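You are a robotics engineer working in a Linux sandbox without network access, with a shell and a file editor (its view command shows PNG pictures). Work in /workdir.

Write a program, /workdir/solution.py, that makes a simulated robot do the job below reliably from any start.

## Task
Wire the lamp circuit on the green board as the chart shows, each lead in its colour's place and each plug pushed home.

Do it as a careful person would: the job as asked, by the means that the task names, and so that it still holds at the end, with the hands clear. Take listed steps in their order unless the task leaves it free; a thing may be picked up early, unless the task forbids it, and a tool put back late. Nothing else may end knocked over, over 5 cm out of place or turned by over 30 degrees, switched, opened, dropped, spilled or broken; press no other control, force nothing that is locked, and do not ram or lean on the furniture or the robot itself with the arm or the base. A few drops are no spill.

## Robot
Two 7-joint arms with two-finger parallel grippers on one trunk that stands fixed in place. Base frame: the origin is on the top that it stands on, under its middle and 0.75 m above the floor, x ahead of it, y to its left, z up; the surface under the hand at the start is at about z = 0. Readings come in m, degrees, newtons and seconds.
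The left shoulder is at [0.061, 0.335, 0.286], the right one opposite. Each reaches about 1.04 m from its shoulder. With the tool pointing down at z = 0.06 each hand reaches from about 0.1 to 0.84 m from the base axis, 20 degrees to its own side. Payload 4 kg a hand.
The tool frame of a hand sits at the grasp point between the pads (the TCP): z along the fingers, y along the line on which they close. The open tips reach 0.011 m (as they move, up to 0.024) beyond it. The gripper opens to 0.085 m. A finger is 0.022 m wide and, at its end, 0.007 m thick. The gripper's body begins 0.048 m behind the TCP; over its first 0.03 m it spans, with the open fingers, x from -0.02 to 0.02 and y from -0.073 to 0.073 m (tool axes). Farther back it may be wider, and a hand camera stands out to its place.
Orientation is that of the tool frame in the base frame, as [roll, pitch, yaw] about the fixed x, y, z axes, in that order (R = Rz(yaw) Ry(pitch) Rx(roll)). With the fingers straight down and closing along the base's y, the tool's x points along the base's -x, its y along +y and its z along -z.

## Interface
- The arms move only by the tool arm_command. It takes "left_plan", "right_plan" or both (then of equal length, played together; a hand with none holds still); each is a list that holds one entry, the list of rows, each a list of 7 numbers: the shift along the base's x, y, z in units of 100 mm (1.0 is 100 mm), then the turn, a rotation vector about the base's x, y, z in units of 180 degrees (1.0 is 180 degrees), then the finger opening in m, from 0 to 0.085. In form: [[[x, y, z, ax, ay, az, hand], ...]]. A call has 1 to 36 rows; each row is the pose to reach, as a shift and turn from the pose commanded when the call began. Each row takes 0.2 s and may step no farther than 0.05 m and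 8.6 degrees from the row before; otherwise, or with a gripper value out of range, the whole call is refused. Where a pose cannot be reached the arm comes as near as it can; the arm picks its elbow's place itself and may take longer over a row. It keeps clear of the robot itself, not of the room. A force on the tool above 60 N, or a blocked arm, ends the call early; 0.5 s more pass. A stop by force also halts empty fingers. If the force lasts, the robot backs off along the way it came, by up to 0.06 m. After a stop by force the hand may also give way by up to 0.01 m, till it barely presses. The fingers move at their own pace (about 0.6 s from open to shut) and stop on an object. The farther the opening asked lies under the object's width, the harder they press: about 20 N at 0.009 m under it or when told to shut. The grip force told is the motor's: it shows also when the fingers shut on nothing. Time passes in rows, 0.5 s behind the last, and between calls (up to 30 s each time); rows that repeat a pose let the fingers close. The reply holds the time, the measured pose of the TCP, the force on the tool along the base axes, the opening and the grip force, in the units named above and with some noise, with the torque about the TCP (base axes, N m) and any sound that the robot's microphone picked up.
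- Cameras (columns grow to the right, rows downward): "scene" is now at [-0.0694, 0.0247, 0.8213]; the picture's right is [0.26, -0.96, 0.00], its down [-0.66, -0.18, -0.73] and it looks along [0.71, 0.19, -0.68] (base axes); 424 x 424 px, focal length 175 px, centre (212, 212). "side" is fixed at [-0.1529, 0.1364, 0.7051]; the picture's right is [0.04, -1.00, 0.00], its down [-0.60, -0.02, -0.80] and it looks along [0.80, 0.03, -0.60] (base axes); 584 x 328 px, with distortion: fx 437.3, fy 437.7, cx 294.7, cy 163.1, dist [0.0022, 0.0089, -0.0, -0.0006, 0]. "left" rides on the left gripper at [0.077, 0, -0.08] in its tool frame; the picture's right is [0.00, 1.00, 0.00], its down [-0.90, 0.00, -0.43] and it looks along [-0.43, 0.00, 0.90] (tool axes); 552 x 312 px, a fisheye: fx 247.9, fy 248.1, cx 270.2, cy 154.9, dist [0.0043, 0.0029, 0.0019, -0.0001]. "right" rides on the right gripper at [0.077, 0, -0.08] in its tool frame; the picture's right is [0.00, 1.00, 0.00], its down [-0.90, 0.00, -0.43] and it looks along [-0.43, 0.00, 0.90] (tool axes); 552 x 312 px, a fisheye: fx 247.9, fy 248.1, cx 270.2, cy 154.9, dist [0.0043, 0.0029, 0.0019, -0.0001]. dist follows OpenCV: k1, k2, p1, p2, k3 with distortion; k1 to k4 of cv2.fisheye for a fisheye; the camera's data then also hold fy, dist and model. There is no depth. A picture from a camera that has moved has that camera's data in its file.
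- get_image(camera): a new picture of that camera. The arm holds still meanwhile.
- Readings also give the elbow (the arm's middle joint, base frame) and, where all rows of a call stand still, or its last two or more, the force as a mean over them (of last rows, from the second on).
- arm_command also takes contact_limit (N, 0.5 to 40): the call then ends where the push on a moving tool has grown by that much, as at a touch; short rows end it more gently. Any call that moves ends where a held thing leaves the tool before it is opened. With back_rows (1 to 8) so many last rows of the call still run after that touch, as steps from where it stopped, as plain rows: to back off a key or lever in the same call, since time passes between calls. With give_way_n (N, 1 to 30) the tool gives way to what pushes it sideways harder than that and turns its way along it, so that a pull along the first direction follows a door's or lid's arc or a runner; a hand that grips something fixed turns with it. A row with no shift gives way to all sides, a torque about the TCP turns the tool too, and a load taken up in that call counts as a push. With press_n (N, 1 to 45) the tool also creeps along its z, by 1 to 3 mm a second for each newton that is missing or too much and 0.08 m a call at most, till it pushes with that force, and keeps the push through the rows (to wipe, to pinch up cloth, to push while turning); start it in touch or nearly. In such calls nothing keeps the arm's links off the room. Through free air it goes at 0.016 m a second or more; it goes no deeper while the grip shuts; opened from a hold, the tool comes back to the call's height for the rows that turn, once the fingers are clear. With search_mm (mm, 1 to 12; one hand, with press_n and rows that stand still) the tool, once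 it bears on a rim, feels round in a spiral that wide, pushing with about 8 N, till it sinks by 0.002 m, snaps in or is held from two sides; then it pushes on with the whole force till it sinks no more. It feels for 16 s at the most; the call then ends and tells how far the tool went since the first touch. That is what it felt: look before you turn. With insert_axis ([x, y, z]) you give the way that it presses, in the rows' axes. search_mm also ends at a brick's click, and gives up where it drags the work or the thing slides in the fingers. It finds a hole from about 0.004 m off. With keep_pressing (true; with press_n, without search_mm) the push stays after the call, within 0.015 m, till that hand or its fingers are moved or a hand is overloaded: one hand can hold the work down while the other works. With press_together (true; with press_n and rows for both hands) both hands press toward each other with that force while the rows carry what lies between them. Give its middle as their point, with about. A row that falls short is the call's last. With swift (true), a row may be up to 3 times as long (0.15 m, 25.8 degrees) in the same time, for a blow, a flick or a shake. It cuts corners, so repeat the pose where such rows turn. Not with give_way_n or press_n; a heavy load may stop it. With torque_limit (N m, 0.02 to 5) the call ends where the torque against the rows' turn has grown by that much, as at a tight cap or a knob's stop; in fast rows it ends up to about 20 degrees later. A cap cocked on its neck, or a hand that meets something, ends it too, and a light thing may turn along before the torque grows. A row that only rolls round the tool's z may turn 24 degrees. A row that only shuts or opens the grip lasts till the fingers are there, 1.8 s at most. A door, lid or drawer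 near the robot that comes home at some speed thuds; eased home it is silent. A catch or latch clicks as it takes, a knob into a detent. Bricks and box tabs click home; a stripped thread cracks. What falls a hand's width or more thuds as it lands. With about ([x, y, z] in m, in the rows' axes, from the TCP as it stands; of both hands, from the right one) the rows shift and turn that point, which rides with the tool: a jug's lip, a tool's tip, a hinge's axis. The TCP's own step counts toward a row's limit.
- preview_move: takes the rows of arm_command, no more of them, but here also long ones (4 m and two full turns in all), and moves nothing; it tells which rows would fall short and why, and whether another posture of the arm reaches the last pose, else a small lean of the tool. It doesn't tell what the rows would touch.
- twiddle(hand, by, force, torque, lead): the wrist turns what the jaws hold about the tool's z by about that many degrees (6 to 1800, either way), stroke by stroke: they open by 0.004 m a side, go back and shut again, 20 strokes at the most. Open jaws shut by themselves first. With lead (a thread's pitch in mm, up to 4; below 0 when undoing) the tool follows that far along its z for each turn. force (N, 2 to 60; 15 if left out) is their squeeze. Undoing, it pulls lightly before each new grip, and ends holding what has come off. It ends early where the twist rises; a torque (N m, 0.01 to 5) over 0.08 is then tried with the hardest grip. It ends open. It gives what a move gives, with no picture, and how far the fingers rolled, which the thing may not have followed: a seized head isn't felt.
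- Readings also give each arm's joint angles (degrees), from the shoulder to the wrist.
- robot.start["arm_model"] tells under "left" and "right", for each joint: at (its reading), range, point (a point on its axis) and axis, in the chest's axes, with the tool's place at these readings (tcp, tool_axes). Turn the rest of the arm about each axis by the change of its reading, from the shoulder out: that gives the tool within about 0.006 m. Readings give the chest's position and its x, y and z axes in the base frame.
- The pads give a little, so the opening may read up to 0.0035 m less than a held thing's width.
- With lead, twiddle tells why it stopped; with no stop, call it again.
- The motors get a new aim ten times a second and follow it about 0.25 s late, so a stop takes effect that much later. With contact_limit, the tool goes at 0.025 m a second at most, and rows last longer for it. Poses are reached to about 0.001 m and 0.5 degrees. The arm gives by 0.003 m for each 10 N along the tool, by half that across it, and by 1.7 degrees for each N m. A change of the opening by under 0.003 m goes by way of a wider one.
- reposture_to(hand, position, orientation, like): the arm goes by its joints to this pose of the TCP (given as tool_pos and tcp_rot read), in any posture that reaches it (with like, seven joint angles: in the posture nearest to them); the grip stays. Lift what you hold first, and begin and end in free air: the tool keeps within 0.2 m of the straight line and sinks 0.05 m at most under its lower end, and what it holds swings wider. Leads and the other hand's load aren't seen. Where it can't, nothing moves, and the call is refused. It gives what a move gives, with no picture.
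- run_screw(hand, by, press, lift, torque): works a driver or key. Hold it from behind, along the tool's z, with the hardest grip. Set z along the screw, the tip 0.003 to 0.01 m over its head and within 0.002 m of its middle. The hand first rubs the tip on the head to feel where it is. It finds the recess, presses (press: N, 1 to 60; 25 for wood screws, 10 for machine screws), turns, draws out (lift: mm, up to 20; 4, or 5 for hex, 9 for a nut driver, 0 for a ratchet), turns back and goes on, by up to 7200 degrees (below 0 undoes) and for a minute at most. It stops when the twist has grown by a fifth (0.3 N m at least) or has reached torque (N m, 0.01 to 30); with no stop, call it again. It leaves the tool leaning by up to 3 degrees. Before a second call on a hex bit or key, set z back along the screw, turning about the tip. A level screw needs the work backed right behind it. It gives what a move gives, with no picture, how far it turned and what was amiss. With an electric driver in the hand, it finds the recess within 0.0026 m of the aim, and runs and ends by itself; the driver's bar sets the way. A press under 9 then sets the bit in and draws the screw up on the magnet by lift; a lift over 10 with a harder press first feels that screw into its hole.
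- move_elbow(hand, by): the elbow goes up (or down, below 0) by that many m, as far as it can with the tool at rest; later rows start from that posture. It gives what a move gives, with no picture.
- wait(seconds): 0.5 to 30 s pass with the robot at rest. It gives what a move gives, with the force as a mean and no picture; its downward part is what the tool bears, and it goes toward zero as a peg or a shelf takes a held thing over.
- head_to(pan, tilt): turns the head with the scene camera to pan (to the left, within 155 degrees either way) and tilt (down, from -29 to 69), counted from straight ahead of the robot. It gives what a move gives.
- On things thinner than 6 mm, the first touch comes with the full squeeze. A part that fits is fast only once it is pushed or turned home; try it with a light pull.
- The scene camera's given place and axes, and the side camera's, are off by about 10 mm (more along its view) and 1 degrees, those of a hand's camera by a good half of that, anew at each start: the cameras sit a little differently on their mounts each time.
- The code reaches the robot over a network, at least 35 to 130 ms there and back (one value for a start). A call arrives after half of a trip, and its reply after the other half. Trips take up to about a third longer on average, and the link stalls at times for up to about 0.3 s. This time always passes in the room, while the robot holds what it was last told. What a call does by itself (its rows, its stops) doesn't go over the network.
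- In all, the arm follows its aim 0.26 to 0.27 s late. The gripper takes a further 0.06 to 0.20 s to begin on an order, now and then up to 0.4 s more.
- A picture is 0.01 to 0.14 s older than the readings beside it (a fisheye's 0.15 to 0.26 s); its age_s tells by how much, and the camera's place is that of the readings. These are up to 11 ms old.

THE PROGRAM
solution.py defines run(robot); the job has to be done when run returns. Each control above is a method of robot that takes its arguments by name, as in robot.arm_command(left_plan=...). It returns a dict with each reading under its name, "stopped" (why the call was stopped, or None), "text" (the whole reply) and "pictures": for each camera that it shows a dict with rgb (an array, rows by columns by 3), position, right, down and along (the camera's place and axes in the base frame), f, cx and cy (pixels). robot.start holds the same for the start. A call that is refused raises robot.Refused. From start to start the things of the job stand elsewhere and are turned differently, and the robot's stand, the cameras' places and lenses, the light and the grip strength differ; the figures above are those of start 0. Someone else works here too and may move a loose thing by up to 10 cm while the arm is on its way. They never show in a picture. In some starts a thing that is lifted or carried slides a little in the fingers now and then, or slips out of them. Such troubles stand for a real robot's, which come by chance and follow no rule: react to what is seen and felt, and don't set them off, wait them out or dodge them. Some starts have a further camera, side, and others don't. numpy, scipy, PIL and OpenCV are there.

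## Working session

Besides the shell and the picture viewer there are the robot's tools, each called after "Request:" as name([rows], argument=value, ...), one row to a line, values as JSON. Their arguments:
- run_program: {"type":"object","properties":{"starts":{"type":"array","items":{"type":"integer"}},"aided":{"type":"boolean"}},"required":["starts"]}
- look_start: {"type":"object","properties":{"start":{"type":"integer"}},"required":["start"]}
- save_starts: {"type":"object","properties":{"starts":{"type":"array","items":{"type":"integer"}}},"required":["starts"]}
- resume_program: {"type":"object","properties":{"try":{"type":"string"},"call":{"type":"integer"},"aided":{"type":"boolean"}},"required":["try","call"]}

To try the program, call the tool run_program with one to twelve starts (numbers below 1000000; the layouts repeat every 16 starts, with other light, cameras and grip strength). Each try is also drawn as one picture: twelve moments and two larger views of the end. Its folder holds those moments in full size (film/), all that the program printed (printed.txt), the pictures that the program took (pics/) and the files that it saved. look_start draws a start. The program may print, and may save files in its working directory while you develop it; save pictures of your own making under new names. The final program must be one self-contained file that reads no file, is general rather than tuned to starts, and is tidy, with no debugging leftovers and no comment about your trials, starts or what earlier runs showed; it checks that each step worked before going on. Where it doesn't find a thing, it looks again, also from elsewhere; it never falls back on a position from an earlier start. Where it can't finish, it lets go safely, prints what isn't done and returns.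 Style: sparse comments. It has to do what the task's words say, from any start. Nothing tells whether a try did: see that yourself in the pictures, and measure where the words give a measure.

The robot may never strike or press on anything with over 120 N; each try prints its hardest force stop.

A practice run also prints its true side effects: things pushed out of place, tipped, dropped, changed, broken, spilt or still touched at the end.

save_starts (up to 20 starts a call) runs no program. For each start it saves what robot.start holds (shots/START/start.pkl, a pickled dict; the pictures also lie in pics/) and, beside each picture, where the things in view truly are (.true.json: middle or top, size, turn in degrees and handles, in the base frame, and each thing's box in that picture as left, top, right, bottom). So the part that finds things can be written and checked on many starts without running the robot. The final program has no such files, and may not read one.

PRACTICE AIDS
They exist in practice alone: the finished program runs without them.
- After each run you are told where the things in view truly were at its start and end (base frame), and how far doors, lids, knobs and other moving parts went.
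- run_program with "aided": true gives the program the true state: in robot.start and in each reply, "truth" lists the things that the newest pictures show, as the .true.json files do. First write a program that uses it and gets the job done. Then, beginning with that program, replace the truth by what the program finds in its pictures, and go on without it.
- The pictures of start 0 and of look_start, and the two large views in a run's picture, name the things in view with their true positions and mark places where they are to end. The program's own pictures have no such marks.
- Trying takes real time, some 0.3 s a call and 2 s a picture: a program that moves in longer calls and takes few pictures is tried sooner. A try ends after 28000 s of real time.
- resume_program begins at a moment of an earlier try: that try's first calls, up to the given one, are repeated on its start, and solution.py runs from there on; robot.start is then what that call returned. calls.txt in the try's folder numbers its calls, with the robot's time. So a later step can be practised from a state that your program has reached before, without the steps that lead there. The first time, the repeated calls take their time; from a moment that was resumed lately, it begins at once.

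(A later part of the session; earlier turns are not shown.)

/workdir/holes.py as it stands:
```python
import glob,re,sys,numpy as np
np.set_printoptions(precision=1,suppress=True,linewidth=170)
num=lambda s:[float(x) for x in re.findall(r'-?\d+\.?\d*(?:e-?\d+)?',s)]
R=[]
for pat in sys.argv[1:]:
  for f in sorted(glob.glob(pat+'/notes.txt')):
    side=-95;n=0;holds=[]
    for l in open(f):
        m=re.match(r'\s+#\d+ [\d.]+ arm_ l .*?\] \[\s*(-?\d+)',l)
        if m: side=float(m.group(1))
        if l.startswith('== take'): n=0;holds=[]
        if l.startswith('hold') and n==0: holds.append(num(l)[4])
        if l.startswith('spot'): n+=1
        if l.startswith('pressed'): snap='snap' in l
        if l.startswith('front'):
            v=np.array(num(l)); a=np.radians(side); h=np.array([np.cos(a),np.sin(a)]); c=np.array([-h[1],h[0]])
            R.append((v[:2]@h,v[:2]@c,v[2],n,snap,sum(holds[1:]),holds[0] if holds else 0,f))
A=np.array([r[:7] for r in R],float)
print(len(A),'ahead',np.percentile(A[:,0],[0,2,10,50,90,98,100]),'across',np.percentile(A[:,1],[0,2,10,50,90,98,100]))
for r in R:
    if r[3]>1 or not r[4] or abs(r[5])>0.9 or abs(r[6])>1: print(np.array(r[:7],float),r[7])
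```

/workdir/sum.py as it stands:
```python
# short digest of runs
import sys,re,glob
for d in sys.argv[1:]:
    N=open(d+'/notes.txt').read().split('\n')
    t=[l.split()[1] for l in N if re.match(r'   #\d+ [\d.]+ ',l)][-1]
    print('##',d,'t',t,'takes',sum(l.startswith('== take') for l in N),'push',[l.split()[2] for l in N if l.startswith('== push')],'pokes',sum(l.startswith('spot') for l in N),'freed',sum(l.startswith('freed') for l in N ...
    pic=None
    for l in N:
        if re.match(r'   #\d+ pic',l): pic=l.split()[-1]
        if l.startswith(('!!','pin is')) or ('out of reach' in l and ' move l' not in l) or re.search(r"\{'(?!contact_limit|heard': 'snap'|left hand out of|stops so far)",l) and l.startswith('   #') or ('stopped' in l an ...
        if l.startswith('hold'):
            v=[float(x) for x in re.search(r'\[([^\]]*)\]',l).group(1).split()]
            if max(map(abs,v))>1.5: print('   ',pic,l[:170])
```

Request:
run_program(starts=[160,161,163,165,167,168,169,170,171,172,173,174])

```text
start 160: the program ran to its end; ended at 417 s after 189 calls; force stops 0; side effects: none; picture: runs/031_start160/film.png
truly, at the start (base frame, m): red lead middle [0.683, 0.279, 0.003]; red plug middle [0.545, 0.118, 0.006], turned -76.0 degrees; red plug middle [0.822, 0.439, 0.006], turned -79.0 degrees; yellow lead middle [0.533, 0.177, 0.003]; yellow plug middle [0.396, 0.016, 0.006], turned -100.0 degrees; yellow plug middle [0.67, 0.339, 0.006], turned -106.0 degrees; blue lead middle [0.541, 0.29, 0.003]; blue plug middle [0.402, 0.13, 0.006], turned -126.0 degrees; blue plug middle [0.68, 0.45, 0.006], turned -64.0 degrees; wiring chart middle [0.237, 0.558, 0.133], turned 43.0 degrees; slide switch middle [0.412, 0.403, 0.044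], slid to 0.0 (shut 0.0, open 0.014); circuit board middle [0.44, 0.39, 0.033], turned 42.0 degrees
truly, at the end (base frame, m): red lead middle [0.371, 0.332, 0.08]; red plug middle [0.349, 0.29, 0.045], turned -139.0 degrees; red plug middle [0.455, 0.323, 0.045], turned 85.0 degrees; yellow lead middle [0.498, 0.446, 0.117]; yellow plug middle [0.499, 0.363, 0.045], turned -92.0 degrees; yellow plug middle [0.531, 0.406, 0.045], turned 168.0 degrees; blue lead middle [0.484, 0.362, 0.089]; blue plug middle [0.384, 0.252, 0.045], turned -96.0 degrees; blue plug middle [0.574, 0.445, 0.045], turned 105.0 degrees; slide switch middle [0.412, 0.403, 0.044], slid to 0.0 (shut 0.0, open 0.014); circuit board middle [0.44, 0.39, 0.033], turned 42.0 degrees
truly, parts that move: slide switch slides from 0 (shut) to 14 (open) mm: 0 at the start, 0 to 0 on the way, 0 at the end
All six plugs are home.

start 161: the program ran to its end; ended at 404 s after 189 calls; force stops 0; side effects: none; picture: runs/031_start161/film.png
truly, at the start (base frame, m): red lead middle [0.638, 0.263, 0.003]; red plug middle [0.484, 0.117, 0.006], turned -82.0 degrees; red plug middle [0.793, 0.408, 0.006], turned -86.0 degrees; yellow lead middle [0.68, 0.37, 0.003]; yellow plug middle [0.529, 0.221, 0.006], turned -105.0 degrees; yellow plug middle [0.832, 0.518, 0.006], turned -111.0 degrees; blue lead middle [0.573, 0.376, 0.003]; blue plug middle [0.423, 0.226, 0.006], turned -130.0 degrees; blue plug middle [0.723, 0.525, 0.006], turned -68.0 degrees; wiring chart middle [0.267, 0.562, 0.133], turned 44.0 degrees; slide switch middle [0.45, 0.454, 0.044], slid to 0.0 (shut 0.0, open 0.014); circuit board middle [0.478, 0.443, 0.033], turned 46.0 degrees
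truly, at the end (base frame, m): red lead middle [0.418, 0.421, 0.101]; red plug middle [0.393, 0.338, 0.045], turned -95.0 degrees; red plug middle [0.497, 0.377, 0.045], turned 86.0 degrees; yellow lead middle [0.511, 0.5, 0.08]; yellow plug middle [0.539, 0.42, 0.045], turned -93.0 degrees; yellow plug middle [0.568, 0.465, 0.045], turned 85.0 degrees; blue lead middle [0.49, 0.436, 0.106]; blue plug middle [0.431, 0.301, 0.045], turned -50.0 degrees; blue plug middle [0.608, 0.506, 0.045], turned 105.0 degrees; slide switch middle [0.45, 0.454, 0.044], slid to 0.0 (shut 0.0, open 0.014); circuit board middle [0.478, 0.443, 0.033], turned 46.0 degrees
truly, parts that move: slide switch slides from 0 (shut) to 14 (open) mm: 0 at the start, 0 to 0 on the way, 0 at the end
All six plugs are home.

start 163: the program ran to its end; ended at 391 s after 187 calls; force stops 0; side effects: none; picture: runs/031_start163/film.png
truly, at the start (base frame, m): red lead middle [0.486, 0.184, 0.003]; red plug middle [0.304, 0.075, 0.006], turned -86.0 degrees; red plug middle [0.667, 0.293, 0.006], turned -125.0 degrees; yellow lead middle [0.605, 0.285, 0.003]; yellow plug middle [0.448, 0.143, 0.007], turned -135.0 degrees; yellow plug middle [0.761, 0.428, 0.006], turned 160.0 degrees; blue lead middle [0.538, 0.318, 0.003]; blue plug middle [0.401, 0.156, 0.006], turned -133.0 degrees; blue plug middle [0.674, 0.48, 0.006], turned -60.0 degrees; wiring chart middle [0.305, 0.608, 0.133], turned 40.0 degrees; slide switch middle [0.411, 0.401, 0.044], slid to 0.0 (shut 0.0, open 0.014); circuit board middle [0.44, 0.393, 0.033], turned 50.0 degrees
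truly, at the end (base frame, m): red lead middle [0.381, 0.357, 0.119]; red plug middle [0.363, 0.281, 0.045], turned -49.0 degrees; red plug middle [0.464, 0.327, 0.045], turned 84.0 degrees; yellow lead middle [0.495, 0.456, 0.124]; yellow plug middle [0.502, 0.373, 0.045], turned -94.0 degrees; yellow plug middle [0.528, 0.421, 0.045], turned 170.0 degrees; blue lead middle [0.459, 0.376, 0.124]; blue plug middle [0.403, 0.248, 0.045], turned -6.0 degrees; blue plug middle [0.565, 0.464, 0.045], turned 111.0 degrees; slide switch middle [0.411, 0.401, 0.044], slid to 0.0 (shut 0.0, open 0.014); circuit board middle [0.44, 0.393, 0.033], turned 50.0 degrees
truly, parts that move: slide switch slides from 0 (shut) to 14 (open) mm: 0 at the start, 0 to 0 on the way, 0 at the end
All six plugs are home.

start 165: the program ran to its end; ended at 507 s after 252 calls; force stops 0; side effects: none; picture: runs/031_start165/film.png
truly, at the start (base frame, m): red lead middle [0.634, 0.231, 0.003]; red plug middle [0.475, 0.092, 0.006], turned -80.0 degrees; red plug middle [0.791, 0.372, 0.006], turned -79.0 degrees; yellow lead middle [0.563, 0.174, 0.004]; yellow plug middle [0.394, 0.047, 0.006], turned 158.0 degrees; yellow plug middle [0.741, 0.288, 0.006], turned -151.0 degrees; blue lead middle [0.533, 0.278, 0.003]; blue plug middle [0.376, 0.135, 0.006], turned -133.0 degrees; blue plug middle [0.69, 0.42, 0.006], turned -71.0 degrees; wiring chart middle [0.314, 0.586, 0.133], turned 50.0 degrees; slide switch middle [0.406, 0.39, 0.044], slid to 0.0 (shut 0.0, open 0.014); circuit board middle [0.435, 0.381, 0.033], turned 48.0 degrees
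truly, at the end (base frame, m): red lead middle [0.378, 0.319, 0.082]; red plug middle [0.354, 0.272, 0.045], turned -139.0 degrees; red plug middle [0.456, 0.315, 0.045], turned 86.0 degrees; yellow lead middle [0.511, 0.451, 0.105]; yellow plug middle [0.496, 0.359, 0.045], turned -94.0 degrees; yellow plug middle [0.524, 0.405, 0.045], turned 126.0 degrees; blue lead middle [0.481, 0.36, 0.086]; blue plug middle [0.393, 0.238, 0.045], turned -95.0 degrees; blue plug middle [0.562, 0.448, 0.045], turned 110.0 degrees; slide switch middle [0.406, 0.39, 0.044], slid to 0.0 (shut 0.0, open 0.014); circuit board middle [0.435, 0.381, 0.033], turned 48.0 degrees
truly, parts that move: slide switch slides from 0 (shut) to 14 (open) mm: 0 at the start, 0 to 0 on the way, 0 at the end
All six plugs are home.

start 167: the program ran to its end; ended at 415 s after 199 calls; force stops 0; side effects: none; picture: runs/031_start167/film.png
truly, at the start (base frame, m): red lead middle [0.704, 0.313, 0.003]; red plug middle [0.556, 0.162, 0.006], turned -79.0 degrees; red plug middle [0.852, 0.465, 0.006], turned -83.0 degrees; yellow lead middle [0.643, 0.32, 0.003]; yellow plug middle [0.494, 0.17, 0.006], turned -104.0 degrees; yellow plug middle [0.792, 0.471, 0.006], turned -110.0 degrees; blue lead middle [0.563, 0.292, 0.003]; blue plug middle [0.408, 0.147, 0.006], turned -132.0 degrees; blue plug middle [0.718, 0.436, 0.006], turned -70.0 degrees; wiring chart middle [0.253, 0.556, 0.133], turned 48.0 degrees; circuit board middle [0.537, 0.448, 0.033], turned 43.0 degrees
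truly, at the end (base frame, m): red lead middle [0.476, 0.426, 0.108]; red plug middle [0.447, 0.347, 0.045], turned -95.0 degrees; red plug middle [0.552, 0.38, 0.045], turned 85.0 degrees; yellow lead middle [0.57, 0.501, 0.093]; yellow plug middle [0.596, 0.421, 0.045], turned -95.0 degrees; yellow plug middle [0.628, 0.464, 0.045], turned 85.0 degrees; blue lead middle [0.566, 0.427, 0.13]; blue plug middle [0.482, 0.309, 0.045], turned -95.0 degrees; blue plug middle [0.67, 0.503, 0.045], turned 105.0 degrees; slide switch middle [0.509, 0.46, 0.044], slid to 0.0 (shut 0.0, open 0.014); circuit board middle [0.537, 0.448, 0.033], turned 43.0 degrees
truly, parts that move: slide switch slides from 0 (shut) to 14 (open) mm: 0 at the start, 0 to 0 on the way, 0 at the end
All six plugs are home.

start 168: the program ran to its end; ended at 494 s after 227 calls; force stops 0; side effects: none; picture: runs/031_start168/film.png
truly, at the start (base frame, m): red lead middle [0.728, 0.287, 0.003]; red plug middle [0.581, 0.134, 0.006], turned -79.0 degrees; red plug middle [0.875, 0.44, 0.006], turned -83.0 degrees; yellow lead middle [0.58, 0.32, 0.004]; yellow plug middle [0.388, 0.231, 0.006], turned -117.0 degrees; yellow plug middle [0.765, 0.421, 0.006], turned 130.0 degrees; blue lead middle [0.648, 0.413, 0.003]; blue plug middle [0.537, 0.236, 0.006], turned -70.0 degrees; blue plug middle [0.758, 0.59, 0.006], turned -62.0 degrees; wiring chart middle [0.293, 0.557, 0.133], turned 43.0 degrees; slide switch middle [0.505, 0.473, 0.044], slid to 0.0 (shut 0.0, open 0.014); circuit board middle [0.534, 0.464, 0.033], turned 51.0 degrees
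truly, at the end (base frame, m): red lead middle [0.48, 0.439, 0.09]; red plug middle [0.46, 0.351, 0.045], turned -95.0 degrees; red plug middle [0.56, 0.4, 0.045], turned 86.0 degrees; yellow lead middle [0.58, 0.448, 0.119]; yellow plug middle [0.597, 0.446, 0.045], turned -95.0 degrees; yellow plug middle [0.622, 0.495, 0.045], turned 165.0 degrees; blue lead middle [0.579, 0.426, 0.072]; blue plug middle [0.501, 0.319, 0.045], turned -5.0 degrees; blue plug middle [0.658, 0.539, 0.045], turned 111.0 degrees; slide switch middle [0.505, 0.472, 0.044], slid to 0.0 (shut 0.0, open 0.014); circuit board middle [0.535, 0.464, 0.033], turned 52.0 degrees
truly, parts that move: slide switch slides from 0 (shut) to 14 (open) mm: 0 at the start, 0 to 0 on the way, 0 at the end
All six plugs are home.

start 169: the program ran to its end; ended at 480 s after 219 calls; force stops 0; side effects: none; picture: runs/031_start169/film.png
truly, at the start (base frame, m): red lead middle [0.668, 0.256, 0.003]; red plug middle [0.519, 0.105, 0.006], turned -79.0 degrees; red plug middle [0.816, 0.408, 0.006], turned -83.0 degrees; yellow lead middle [0.622, 0.288, 0.003]; yellow plug middle [0.481, 0.13, 0.006], turned -101.0 degrees; yellow plug middle [0.763, 0.446, 0.006], turned -107.0 degrees; blue lead middle [0.618, 0.376, 0.003]; blue plug middle [0.455, 0.24, 0.006], turned 21.0 degrees; blue plug middle [0.781, 0.511, 0.006], turned -73.0 degrees; wiring chart middle [0.287, 0.555, 0.133], turned 42.0 degrees; slide switch middle [0.516, 0.486, 0.044], slid to 0.0 (shut 0.0, open 0.014); circuit board middle [0.546, 0.478, 0.033], turned 51.0 degrees
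truly, at the end (base frame, m): red lead middle [0.488, 0.451, 0.101]; red plug middle [0.47, 0.365, 0.045], turned -95.0 degrees; red plug middle [0.57, 0.413, 0.045], turned 85.0 degrees; yellow lead middle [0.598, 0.545, 0.11]; yellow plug middle [0.608, 0.46, 0.045], turned -94.0 degrees; yellow plug middle [0.634, 0.507, 0.045], turned 160.0 degrees; blue lead middle [0.594, 0.459, 0.087]; blue plug middle [0.511, 0.333, 0.045], turned -95.0 degrees; blue plug middle [0.67, 0.552, 0.045], turned 111.0 degrees; slide switch middle [0.516, 0.486, 0.044], slid to 0.0 (shut 0.0, open 0.014); circuit board middle [0.546, 0.478, 0.033], turned 51.0 degrees
truly, parts that move: slide switch slides from 0 (shut) to 14 (open) mm: 0 at the start, 0 to 0 on the way, 0 at the end
All six plugs are home.

start 170: the program ran to its end; ended at 531 s after 261 calls; force stops 0; side effects: none; picture: runs/031_start170/film.png
truly, at the start (base frame, m): red lead middle [0.668, 0.234, 0.003]; red plug middle [0.524, 0.078, 0.006], turned -78.0 degrees; red plug middle [0.812, 0.389, 0.006], turned -82.0 degrees; yellow lead middle [0.642, 0.305, 0.003]; yellow plug middle [0.502, 0.146, 0.006], turned -101.0 degrees; yellow plug middle [0.782, 0.464, 0.006], turned -107.0 degrees; blue lead middle [0.599, 0.34, 0.003]; blue plug middle [0.461, 0.179, 0.006], turned -126.0 degrees; blue plug middle [0.736, 0.502, 0.006], turned -63.0 degrees; wiring chart middle [0.257, 0.574, 0.133], turned 57.0 degrees; slide switch middle [0.483, 0.43, 0.044], slid to 0.0 (shut 0.0, open 0.014); circuit board middle [0.511, 0.42, 0.033], turned 48.0 degrees
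truly, at the end (base frame, m): red lead middle [0.452, 0.397, 0.1]; red plug middle [0.429, 0.313, 0.045], turned -94.0 degrees; red plug middle [0.532, 0.354, 0.045], turned 85.0 degrees; yellow lead middle [0.565, 0.485, 0.108]; yellow plug middle [0.572, 0.398, 0.045], turned -95.0 degrees; yellow plug middle [0.601, 0.444, 0.045], turned 165.0 degrees; blue lead middle [0.558, 0.391, 0.088]; blue plug middle [0.467, 0.278, 0.045], turned -95.0 degrees; blue plug middle [0.639, 0.486, 0.045], turned 110.0 degrees; slide switch middle [0.483, 0.43, 0.044], slid to 0.0 (shut 0.0, open 0.014); circuit board middle [0.511, 0.42, 0.033], turned 48.0 degrees
truly, parts that move: slide switch slides from 0 (shut) to 14 (open) mm: 0 at the start, 0 to 0 on the way, 0 at the end
All six plugs are home.

start 171: the program ran to its end; ended at 770 s after 338 calls; force stops 0; side effects: none; picture: runs/031_start171/film.png
truly, at the start (base frame, m): red lead middle [0.741, 0.348, 0.003]; red plug middle [0.579, 0.212, 0.006], turned 143.0 degrees; red plug middle [0.895, 0.491, 0.006], turned -66.0 degrees; yellow lead middle [0.683, 0.291, 0.003]; yellow plug middle [0.554, 0.124, 0.006], turned -90.0 degrees; yellow plug middle [0.81, 0.46, 0.006], turned -99.0 degrees; blue lead middle [0.646, 0.391, 0.003]; blue plug middle [0.519, 0.221, 0.006], turned -122.0 degrees; blue plug middle [0.772, 0.562, 0.006], turned -59.0 degrees; wiring chart middle [0.399, 0.598, 0.133], turned 45.0 degrees; circuit board middle [0.512, 0.42, 0.033], turned 46.0 degrees
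truly, at the end (base frame, m): red lead middle [0.529, 0.379, 0.089]; red plug middle [0.531, 0.353, 0.045], turned -98.0 degrees; red plug middle [0.427, 0.315, 0.045], turned -69.0 degrees; yellow lead middle [0.602, 0.393, 0.048]; yellow plug middle [0.572, 0.396, 0.045], turned -95.0 degrees; yellow plug middle [0.603, 0.441, 0.045], turned 121.0 degrees; blue lead middle [0.572, 0.385, 0.07]; blue plug middle [0.464, 0.279, 0.045], turned 174.0 degrees; blue plug middle [0.643, 0.481, 0.045], turned 107.0 degrees; slide switch middle [0.484, 0.431, 0.044], slid to 0.0 (shut 0.0, open 0.014); circuit board middle [0.512, 0.42, 0.033], turned 46.0 degrees; wiring chart middle [0.399, 0.598, 0.133], turned 45.0 degrees
truly, parts that move: slide switch slides from 0 (shut) to 14 (open) mm: 0 at the start, 0 to 0 on the way, 0 at the end
Trying again: the red lead is held back.
Trying again: the red lead is held back.
Trying again: the red lead is held back.
Trying again: the red plug has moved.
All six plugs are home.

start 172: the program ran to its end; ended at 428 s after 189 calls; force stops 0; side effects: none; picture: runs/031_start172/film.png
truly, at the start (base frame, m): red lead middle [0.689, 0.262, 0.003]; red plug middle [0.543, 0.108, 0.006], turned -79.0 degrees; red plug middle [0.835, 0.415, 0.006], turned -82.0 degrees; yellow lead middle [0.614, 0.303, 0.003]; yellow plug middle [0.488, 0.133, 0.006], turned -96.0 degrees; yellow plug middle [0.741, 0.473, 0.006], turned -102.0 degrees; blue lead middle [0.472, 0.263, 0.003]; blue plug middle [0.317, 0.118, 0.006], turned -132.0 degrees; blue plug middle [0.627, 0.408, 0.006], turned -70.0 degrees; slide switch middle [0.409, 0.415, 0.044], slid to 0.0 (shut 0.0, open 0.014); circuit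 board middle [0.437, 0.403, 0.033], turned 43.0 degrees; wiring chart middle [0.273, 0.572, 0.133], turned 53.0 degrees
truly, at the end (base frame, m): red lead middle [0.367, 0.341, 0.08]; red plug middle [0.346, 0.301, 0.045], turned -138.0 degrees; red plug middle [0.452, 0.335, 0.045], turned 85.0 degrees; yellow lead middle [0.514, 0.467, 0.102]; yellow plug middle [0.496, 0.376, 0.045], turned -93.0 degrees; yellow plug middle [0.528, 0.42, 0.045], turned 121.0 degrees; blue lead middle [0.481, 0.378, 0.084]; blue plug middle [0.382, 0.264, 0.045], turned -95.0 degrees; blue plug middle [0.569, 0.459, 0.045], turned 106.0 degrees; slide switch middle [0.409, 0.415, 0.044], slid to 0.0 (shut 0.0, open 0.014); circuit board middle [0.437, 0.403, 0.033], turned 43.0 degrees
truly, parts that move: slide switch slides from 0 (shut) to 14 (open) mm: 0 at the start, 0 to 0 on the way, 0 at the end
All six plugs are home.

start 173: the program ran to its end; ended at 434 s after 207 calls; force stops 0; side effects: none; picture: runs/031_start173/film.png
truly, at the start (base frame, m): red lead middle [0.58, 0.175, 0.003]; red plug middle [0.443, 0.013, 0.006], turned -64.0 degrees; red plug middle [0.718, 0.336, 0.006], turned -65.0 degrees; yellow lead middle [0.653, 0.2, 0.003]; yellow plug middle [0.516, 0.038, 0.006], turned -100.0 degrees; yellow plug middle [0.789, 0.362, 0.006], turned -105.0 degrees; blue lead middle [0.616, 0.249, 0.003]; blue plug middle [0.467, 0.098, 0.006], turned -130.0 degrees; blue plug middle [0.764, 0.401, 0.006], turned -67.0 degrees; wiring chart middle [0.348, 0.602, 0.133], turned 38.0 degrees; circuit board middle [0.538, 0.403, 0.033], turned 54.0 degrees
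truly, at the end (base frame, m): red lead middle [0.519, 0.358, 0.143]; red plug middle [0.468, 0.287, 0.045], turned -94.0 degrees; red plug middle [0.566, 0.339, 0.045], turned 85.0 degrees; yellow lead middle [0.609, 0.478, 0.105]; yellow plug middle [0.601, 0.388, 0.045], turned -95.0 degrees; yellow plug middle [0.625, 0.437, 0.045], turned 160.0 degrees; blue lead middle [0.587, 0.387, 0.084]; blue plug middle [0.511, 0.256, 0.045], turned -94.0 degrees; blue plug middle [0.658, 0.482, 0.045], turned 110.0 degrees; slide switch middle [0.509, 0.41, 0.044], slid to 0.0 (shut 0.0, open 0.014); circuit board middle [0.538, 0.403, 0.033], turned 54.0 degrees
truly, parts that move: slide switch slides from 0 (shut) to 14 (open) mm: 0 at the start, 0 to 0 on the way, 0 at the end
All six plugs are home.

start 174: the program ran to its end; ended at 573 s after 264 calls; force stops 0; side effects: none; picture: runs/031_start174/film.png
truly, at the start (base frame, m): red lead middle [0.636, 0.228, 0.003]; red plug middle [0.465, 0.104, 0.006], turned -89.0 degrees; red plug middle [0.808, 0.352, 0.006], turned -93.0 degrees; yellow lead middle [0.641, 0.427, 0.003]; yellow plug middle [0.503, 0.278, 0.006], turned -65.0 degrees; yellow plug middle [0.765, 0.591, 0.006], turned -71.0 degrees; blue lead middle [0.544, 0.377, 0.003]; blue plug middle [0.376, 0.248, 0.006], turned 123.0 degrees; blue plug middle [0.713, 0.504, 0.007], turned -139.0 degrees; slide switch middle [0.485, 0.493, 0.044], slid to 0.0 (shut 0.0, open 0.014); circuit board middle [0.513, 0.481, 0.033], turned 44.0 degrees; wiring chart middle [0.297, 0.63, 0.133], turned 34.0 degrees
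truly, at the end (base frame, m): red lead middle [0.45, 0.459, 0.103]; red plug middle [0.424, 0.379, 0.045], turned -94.0 degrees; red plug middle [0.53, 0.414, 0.045], turned 85.0 degrees; yellow lead middle [0.622, 0.486, 0.053]; yellow plug middle [0.573, 0.456, 0.045], turned 39.0 degrees; yellow plug middle [0.604, 0.5, 0.046], turned 84.0 degrees; blue lead middle [0.554, 0.451, 0.058]; blue plug middle [0.461, 0.342, 0.045], turned -95.0 degrees; blue plug middle [0.645, 0.54, 0.045], turned 39.0 degrees; slide switch middle [0.485, 0.493, 0.044], slid to 0.0 (shut 0.0, open 0.014); circuit board middle [0.513, 0.481, 0.033], turned 44.0 degrees
truly, parts that move: slide switch slides from 0 (shut) to 14 (open) mm: 0 at the start, 0 to 0 on the way, 0 at the end
All six plugs are home.
```

```bash
cd /workdir; python3 sum.py runs/031_* | cut -c1-230; python3 holes.py 'runs/031*'
```

```text
## runs/031_start160 t 416.7 takes 6 push [] pokes 7 freed 0 lifts 1 gap 0.1122
    44 hold 0.86 0.72 [-0.   -0.21  1.97] [0.3807 0.2172 0.0784] 89.5834 
    56 !! All six plugs are home.
## runs/031_start161 t 404.1 takes 6 push [] pokes 6 freed 0 lifts 3 gap 0.116
    55 !! All six plugs are home.
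## runs/031_start163 t 390.6 takes 6 push [] pokes 7 freed 0 lifts 1 gap 0.1153
    55 !! All six plugs are home.
## runs/031_start165 t 507.4 takes 6 push ['C'] pokes 17 freed 0 lifts 3 gap 0.1048
    18 hold 0.64 0.61 [ 0.   -0.6   1.53] [0.56   0.3563 0.1227] 88.4299 
    23 pin is in True
    66 !! All six plugs are home.
## runs/031_start167 t 415.4 takes 6 push [] pokes 8 freed 0 lifts 2 gap 0.0973
    56 !! All six plugs are home.
## runs/031_start168 t 493.9 takes 6 push [] pokes 9 freed 2 lifts 7 gap 0.1114
    15 hold 0.82 0.8 [ 0.01 -0.26  2.16] [0.5974 0.4442 0.0646] 89.2088 
    64 !! All six plugs are home.
## runs/031_start169 t 480.0 takes 6 push ['+'] pokes 6 freed 1 lifts 4 gap 0.0895
    63 !! All six plugs are home.
## runs/031_start170 t 531.3 takes 6 push ['B', 'A'] pokes 10 freed 0 lifts 2 gap 0.0844
    73 !! All six plugs are home.
## runs/031_start171 t 770.0 takes 10 push ['C', 'C', '+'] pokes 11 freed 4 lifts 2 gap 0.1146
    20 pin is in True
    34 !! Trying again: the red lead is held back.
    40 !! Trying again: the red lead is held back.
    46 !! Trying again: the red lead is held back.
    68 !! Trying again: the red plug has moved.
    91 !! All six plugs are home.
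## runs/031_start172 t 427.6 takes 6 push [] pokes 6 freed 0 lifts 5 gap 0.0938
    54 !! All six plugs are home.
## runs/031_start173 t 434.4 takes 6 push ['+'] pokes 6 freed 0 lifts 0 gap 0.1696
    61 !! All six plugs are home.
## runs/031_start174 t 573.1 takes 6 push ['D', 'A'] pokes 10 freed 2 lifts 0 gap 0.1832
    62 hold 0.79 0.54 [-0.02  0.33  3.11] [0.6446 0.5391 0.0639] 88.4738 
    63 pin is in True
    73 !! All six plugs are home.
72 ahead [-3.6 -3.4 -2.  -1.   0.   0.5  0.9] across [-1.  -0.9 -0.6  0.1  0.8  1.1  1.3]
[-2.4 -0.4  0.7  2.   1.   1.7 -0.1] runs/031_start160/notes.txt
[-0.9 -0.4  1.   1.   1.  -1.   0.8] runs/031_start161/notes.txt
[-2.1 -0.2  0.2  2.   1.   0.  -0.7] runs/031_start163/notes.txt
[-3.5  0.4  5.2  4.   0.   2.8 -0.1] runs/031_start165/notes.txt
[ 0.4 -0.2  1.   5.   1.  -0.2  0.2] runs/031_start165/notes.txt
[-0.  -1.   2.1  5.   1.  -1.   0.6] runs/031_start165/notes.txt
[-1.8  0.8  1.   2.   1.  -0.9 -0.6] runs/031_start167/notes.txt
[-2.7  1.1  0.7  2.   1.  -0.3 -0. ] runs/031_start167/notes.txt
[-3.6  0.4  0.7  4.   1.   2.4 -0.2] runs/031_start168/notes.txt
[-1.5  0.8  1.4  1.   1.  -1.2 -0. ] runs/031_start168/notes.txt
[ 0.9 -0.8  1.2  5.   1.  -0.7 -0.3] runs/031_start170/notes.txt
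[-0.8 -0.4  2.9  1.   0.  -0.6  0.3] runs/031_start171/notes.txt
[-0.2  0.2  0.9  2.   1.  -0.3 -0.5] runs/031_start171/notes.txt
[ 0.2 -0.8  1.1  1.   1.  -1.   0.3] runs/031_start171/notes.txt
[ 0.6 -0.2  0.1  5.   1.  -0.4  0.2] runs/031_start171/notes.txt
[-1.3  0.1  0.6  1.   1.  -1.  -0. ] runs/031_start172/notes.txt
[-2.  -0.   0.7  1.   1.   1.   0.2] runs/031_start173/notes.txt
[-0.3 -0.6  1.4  1.   1.  -1.1  0.2] runs/031_start173/notes.txt
[-3.2  1.   0.9  4.   1.   0.2 -0.3] runs/031_start174/notes.txt
[-0.2  0.6  1.2  1.   1.  -0.9 -0.2] runs/031_start174/notes.txt
[-2.5 -0.9  4.9  2.   0.   4.2  1.4] runs/031_start174/notes.txt
```

```bash
cd /workdir && wc -l src/*.py && cat final.py mk.sh && cat src/a_head.py src/b_vision.py
```

```text
   76 src/a_head.py
  222 src/b_vision.py
  151 src/c_plug.py
  172 src/d_hand.py
   42 src/dev.py
  703 src/e_job.py
   49 src/exp1.py
   25 src/exp10.py
   22 src/exp2.py
   22 src/exp3.py
   36 src/exp4.py
   18 src/exp5.py
   13 src/exp6.py
   20 src/exp7.py
   17 src/exp8.py
   44 src/exp9.py
 1632 total
import re
s=''.join(open('src/'+f).read() for f in ('a_head.py','b_vision.py','c_plug.py','d_hand.py','e_job.py'))
s=re.sub(r'(?m)^ *note\(.*\n','',s).rstrip()+'\n'
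open('solution.py','w').write(s); compile(s,'solution.py','exec')
cd /workdir; cat src/a_head.py src/b_vision.py src/c_plug.py src/d_hand.py src/e_job.py src/dev.py $1 > solution.py; python3 -c "import solution"
"""Wire the lamp circuit as its chart shows, with the left hand and its camera."""
from itertools import product

import cv2
import numpy as np
from scipy.ndimage import map_coordinates
from scipy.optimize import least_squares
from scipy.spatial.transform import Rotation as Rot

UP = np.array([0.0, 0.0, 1.0])
COLOURS = ("red", "yellow", "blue")

# The board, in its own frame: x from the cells to the lamp, y to the back (m).
BOARD_HALF = np.array([0.17, 0.09])
BOARD_TOP = 0.032
PANELS = ((-0.1627, -0.0681), (-0.0597, 0.0468), (0.0554, 0.1627))
PANEL_HALF = 0.0827
SOCKETS = {"+": (-0.135, -0.012), "-": (-0.135, -0.064), "A": (-0.035, -0.060),
           "B": (0.025, -0.060), "C": (0.078, -0.050), "D": (0.135, -0.050)}
RED_RINGS = "+AC"
RING_R = 0.0095
# Cell holder, switch and lamp: x, y, half length, half width, height over the board.
PARTS = ((-0.116, 0.031, 0.033, 0.019, 0.016), (-0.005, 0.029, 0.019, 0.010, 0.015),
         (0.110, 0.026, 0.018, 0.018, 0.036))

# The chart is a tent card with a drawing of the board on its front.
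CHART_HALF, CHART_DEPTH, CHART_HEIGHT = 0.21, 0.193, 0.265
CHART_LEAN = 30.0
DRAWING_HEIGHT, DRAWING_SCALE = 0.147, 1.08

# A plug is placed by the middle of its body's front face; lengths run back from there.
PIN, BODY, NECK, SLEEVE = 0.014, 0.0274, 0.0307, 0.0395
PLUG_R, NECK_R, SLEEVE_R = 0.0064, 0.0037, 0.0027

CAMERA_AT = np.array([0.077, 0.0, -0.0802])


def unit(v):
    v = np.asarray(v, float)
    return v / np.linalg.norm(v, axis=-1, keepdims=True)


def heading(deg):
    return np.array([np.cos(np.radians(deg)), np.sin(np.radians(deg)), 0.0])


def azimuth(v):
    return float(np.degrees(np.arctan2(v[1], v[0])))


def wrap(deg):
    return (deg + 180.0) % 360.0 - 180.0


class Frame:
    def __init__(self, origin, axes):
        self.o, self.R = np.asarray(origin, float), np.asarray(axes, float)

    @classmethod
    def level(cls, x, y, z, yaw):
        return cls([x, y, z], Rot.from_euler("z", yaw, degrees=True).as_matrix())

    @property
    def yaw(self):
        return azimuth(self.R[:, 0])

    def out(self, local):
        return np.asarray(local, float) @ self.R.T + self.o

    def into(self, world):
        return (np.asarray(world, float) - self.o) @ self.R

    def nudged(self, d):
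        return Frame(self.out(d[:3]), self.R @ Rot.from_rotvec(d[3:6]).as_matrix())


# ---------------------------------------------------------------- pictures

class View:
    """A picture with its camera; mount is the correction to the camera's given pose."""

    def __init__(self, picture, mount=None):
        self.rgb = np.asarray(picture["rgb"], np.float32)
        u, _, v = np.linalg.svd(np.column_stack([picture[k] for k in ("right", "down", "along")]))
        self.given = Frame(picture["position"], u @ v)
        self.f = np.array([picture["f"], picture.get("fy", picture["f"])])
        self.centre = np.array([picture["cx"], picture["cy"]])
        self.fisheye = picture.get("model") == "fisheye"
        self.k = picture.get("dist")
        self.set_mount(np.zeros(6) if mount is None else mount)
        self.grey = self.rgb @ np.float32([0.3, 0.59, 0.11])
        lit = self.rgb[self.grey > max(40.0, np.percentile(self.grey, 50))]
        cast = np.median(lit / lit.mean(1, keepdims=True), 0) if len(lit) else np.ones(3)
        self.balanced = (self.rgb / cast).astype(np.float32)

    def set_mount(self, mount):
        self.camera = self.given.nudged(mount)

    def project(self, points):
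        q = self.camera.into(points)
        if not self.fisheye:
            return q[..., :2] / np.maximum(q[..., 2:], 1e-3) * self.f + self.centre
        r = np.hypot(q[..., 0], q[..., 1]) + 1e-12
        t = np.minimum(np.arctan2(r, q[..., 2]), 1.5)
        k, t2 = self.k, t * t
        m = t * (1 + t2 * (k[0] + t2 * (k[1] + t2 * (k[2] + t2 * k[3])))) / r
        return q[..., :2] * m[..., None] * self.f + self.centre

    def sees(self, points):
        uv = self.project(points)
        return ((uv > 3) & (uv < np.array(self.grey.shape[::-1]) - 4)).all(-1)

    def sample(self, image, points):
        uv = self.project(points).astype(np.float32)
        flat = uv.reshape(-1, uv.shape[-2], 2) if uv.ndim > 2 else uv.reshape(1, -1, 2)
        out = cv2.remap(image, flat[..., 0], flat[..., 1], cv2.INTER_LINEAR)
        return out.reshape(uv.shape[:-1] + image.shape[2:])

    def unroll(self, image, frame, xs, ys):
        """The image as it lies on the xy plane of frame; rows run along y."""
        x, y = np.meshgrid(xs, ys)
        return self.sample(image, frame.out(np.stack([x, y, 0 * x], -1)))

    def tint(self, colour):
        """How much of the colour each pixel has; zero on anything grey."""
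        r, g, b = np.moveaxis(self.balanced, -1, 0)
        return {"red": r - 1.25 * np.maximum(g, b) + 0.25 * np.minimum(g, b),
                "yellow": np.minimum(g - b, 1.3 * (r - b)),
                "blue": np.minimum(b - (r + g) / 2, 2 * (b - g))}[colour]

    def share(self, colour):
        """From 0 to 1: how surely each pixel is of a lead's colour, in light or shade."""
        r, g, b = np.moveaxis(self.balanced, -1, 0)
        strength = self.tint(colour) / (self.balanced.max(-1) + 20)
        if colour == "red":
            strength = strength * np.clip((0.7 - (g - b) / np.maximum(r - b, 1)) / 0.3, 0, 1)
        if colour == "yellow":
            strength = strength * np.clip(((g - b) / np.maximum(r - b, 1) - 0.35) / 0.2, 0, 1)
        return np.clip((strength - 0.1) / 0.2, 0, 1).astype(np.float32)


def find_edges(view, image, points, outward, reach, least):
    """Where the image rises most steeply near each point, searched across the outline."""
    uv = view.project(points)
    along = view.project(points + 1e-4 * outward[1]) - uv
    normal = unit(np.stack([along[:, 1], -along[:, 0]], 1) + 1e-12)
    normal *= np.sign(((view.project(points + 1e-4 * outward[0]) - uv) * normal).sum(1))[:, None]
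    steps = np.arange(-reach - 1, reach + 1.01, 0.25)
    q = uv[:, None] + steps[None, :, None] * normal[:, None]
    profile = map_coordinates(image, [q[..., 1], q[..., 0]], order=3, cval=np.nan)
    inside = np.isfinite(profile).all(1)
    rise = np.nan_to_num(profile[:, 4:] - profile[:, :-4])
    k = np.clip(rise.argmax(1), 1, rise.shape[1] - 2)
    a, b, c = (rise[np.arange(len(k)), k + j] for j in (-1, 0, 1))
    offset = steps[2:-2][k] + 0.125 * (a - c) / np.minimum(a - 2 * b + c, -1e-6)
    good = inside & (b > least) & (b >= a) & (b >= c)
    return uv[good] + offset[good, None] * normal[good], normal[good], good


def misfit(view, points, found):
    uv, normal, good = found
    return ((view.project(points[good]) - uv) * normal).sum(1)


def softened(errors, scale):
    return np.sign(errors) * scale * np.sqrt(np.log1p((errors / scale) ** 2))


def solve(residuals, start):
    return least_squares(residuals, start, x_scale=1e-3, max_nfev=25).x


# ---------------------------------------------------------------- board and chart

def print_outline(rings):
    """Points on the dark-to-light edges of the board's print, and the directions across and along."""
    points, across = [], []
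    for left, right in PANELS:
        for y in np.linspace(-0.078, 0.078, 21):
            points += [(left, y, 0), (right, y, 0)]
            across += [(1, 0, 0), (-1, 0, 0)]
        for x in np.linspace(left + 0.007, right - 0.007, 13):
            points += [(x, -PANEL_HALF, 0), (x, PANEL_HALF, 0)]
            across += [(0, 1, 0), (0, -1, 0)]
    for x, y in SOCKETS.values() if rings else ():
        for a in range(0, 360, 18):
            points.append(np.array([x, y, 0]) + RING_R * heading(a))
            across.append(heading(a))
    across = np.array(across, float)
    return np.array(points), np.stack([across, np.cross(UP, across)])


def pattern_features(rgb):
    level = np.log(rgb.mean(-1) + 25)
    green = (rgb[..., 1] - rgb[..., 0]) / (rgb.mean(-1) + 25)
    both = np.dstack([level, 2 * np.clip(green, -0.4, 0.4)]).astype(np.float32)
    return cv2.GaussianBlur(both, (0, 0), 0.9) - cv2.GaussianBlur(both, (0, 0), 3.0)


def print_pattern(cell):
    x, y = np.meshgrid(np.arange(-0.18, 0.18, cell / 4), np.arange(-0.1, 0.1, cell / 4))
    rgb = np.full(x.shape + (3,), 125, np.float32)
    rgb[(abs(x) < BOARD_HALF[0]) & (abs(y) < BOARD_HALF[1])] = (40, 85, 70)
    for left, right in PANELS:
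        rgb[(x > left) & (x < right) & (abs(y) < PANEL_HALF)] = 165
    for px, py, length, width, _ in PARTS[:2]:
        rgb[(abs(x - px) < length) & (abs(y - py) < width)] = 30
    for name, (sx, sy) in SOCKETS.items():
        rgb[np.hypot(x - sx, y - sy) < RING_R] = (150, 40, 35) if name in RED_RINGS else 40
    size = (x.shape[1] // 4, x.shape[0] // 4)
    return pattern_features(cv2.resize(rgb, size, interpolation=cv2.INTER_AREA))


def match_print(view, frames, half_x, half_y, scale=1.0):
    """The best match of the board's print in the xy planes of the frames: score, frame."""
    pattern, cell = print_pattern(0.004), 0.004 * scale
    xs, ys = np.arange(-half_x, half_x, cell), np.arange(-half_y, half_y, cell)
    best = (0.0, None)
    for frame in frames:
        features = pattern_features(view.unroll(view.balanced, frame, xs, ys))
        noise = 0.01 * (np.indices(features.shape).sum(0) % 2).astype(np.float32)
        _, score, _, (i, j) = cv2.minMaxLoc(cv2.matchTemplate(features + noise, pattern, cv2.TM_CCOEFF_NORMED))
        if score > best[0]:
            best = (score, Frame(frame.out([xs[i] + 0.178 * scale, ys[j] + 0.098 * scale, 0]), frame.R))
    return best


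def spot_board(view, near=None, lifts=(0.0,)):
    """Score and frame of the board as it seems; lifts allow for a camera that sits higher or lower than given."""
    if near is None:
        frames = [Frame.level(0.5, 0.2, BOARD_TOP + lift, yaw) for yaw in range(0, 360, 4) for lift in lifts]
        return match_print(view, frames, 0.7, 0.7)
    frames = [Frame.level(*near.o[:2], BOARD_TOP + lift, near.yaw + turn) for turn in range(-45, 46, 3) for lift in lifts]
    return match_print(view, frames, 0.34, 0.26)


def guess_mount(views, seeming):
    """The board, and the shift of the camera on its mount that makes the views agree on it."""
    effects = np.vstack([np.hstack([np.eye(3)[:, :2], -view.given.R]) for view in views])
    x = np.linalg.lstsq(effects, np.concatenate([board.o - BOARD_TOP * UP for board in seeming]), rcond=None)[0]
    return Frame.level(x[0], x[1], BOARD_TOP, azimuth(sum(board.R[:, 0] for board in seeming))), np.r_[x[2:], 0, 0, 0]


def fit_board(views, board, mount, free_mount, reaches):
    """Fit the board's place, and if asked the camera's mount: board, mount, share of edges met."""
    points, directions = print_outline(True)
    x = np.r_[board.o[:2], np.radians(board.yaw), mount if free_mount else []]

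    def placed(x):
        for view in views:
            view.set_mount(x[3:] if free_mount else mount)
        return Frame.level(x[0], x[1], BOARD_TOP, np.degrees(x[2]))

    def errors(x):
        world = placed(x).out(points)
        return np.concatenate([misfit(v, world, f) for v, f in zip(views, found)])

    for reach in reaches:
        board = placed(x)
        found = [find_edges(v, v.grey, board.out(points), directions @ board.R.T, reach, 8) for v in views]
        x = solve(lambda x: np.r_[softened(errors(x), reach / 5), 30 * x[3:], x[:2] - board.o[:2]], x)
    board = placed(x)
    in_sight = sum(view.sees(board.out(points)).sum() for view in views)
    return board, x[3:] if free_mount else mount, (abs(errors(x)) < 0.8).sum() / max(in_sight, 100)


def drawing_frame(x, y, yaw):
    return Frame([x, y, DRAWING_HEIGHT], Rot.from_euler("ZX", [yaw, 90 - CHART_LEAN], degrees=True).as_matrix())


def spot_chart(view, board):
    """The frame of the drawing on the chart, or None."""
    frames = [drawing_frame(*board.out([0, back, 0])[:2], board.yaw + turn)
              for back in np.arange(0.1, 0.42, 0.015) for turn in range(-36, 37, 4)]
    score, frame = match_print(view, frames, 0.46, 0.135, DRAWING_SCALE)
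    if score < 0.3:
        return None
    points, directions = print_outline(False)
    points = points * DRAWING_SCALE
    for reach in (6, 4, 3, 2):
        found = find_edges(view, view.grey, frame.out(points), directions @ frame.R.T, reach, 8)
        frame = frame.nudged(solve(
            lambda d: np.r_[softened(misfit(view, frame.nudged(d).out(points), found), reach / 4), 5 * d], np.zeros(6)))
    return frame if (abs(misfit(view, frame.out(points), found)) < 0.8).sum() > 0.4 * len(points) else None


def read_dots(view, drawing):
    """The colour of the dot on each socket of the drawing, where it can be told."""
    shares = {colour: view.share(colour) for colour in COLOURS}
    dots = {}
    for name, (x, y) in SOCKETS.items():
        spots = drawing.out([DRAWING_SCALE * np.array([x, y, 0]) + 0.0025 * heading(a) for a in range(0, 360, 45)])
        votes = sorted((view.sample(shares[colour], spots).mean(), colour) for colour in COLOURS)
        if votes[-1][0] > 0.6 and votes[-2][0] < 0.3:
            dots[name] = votes[-1][1]
    return dots
```

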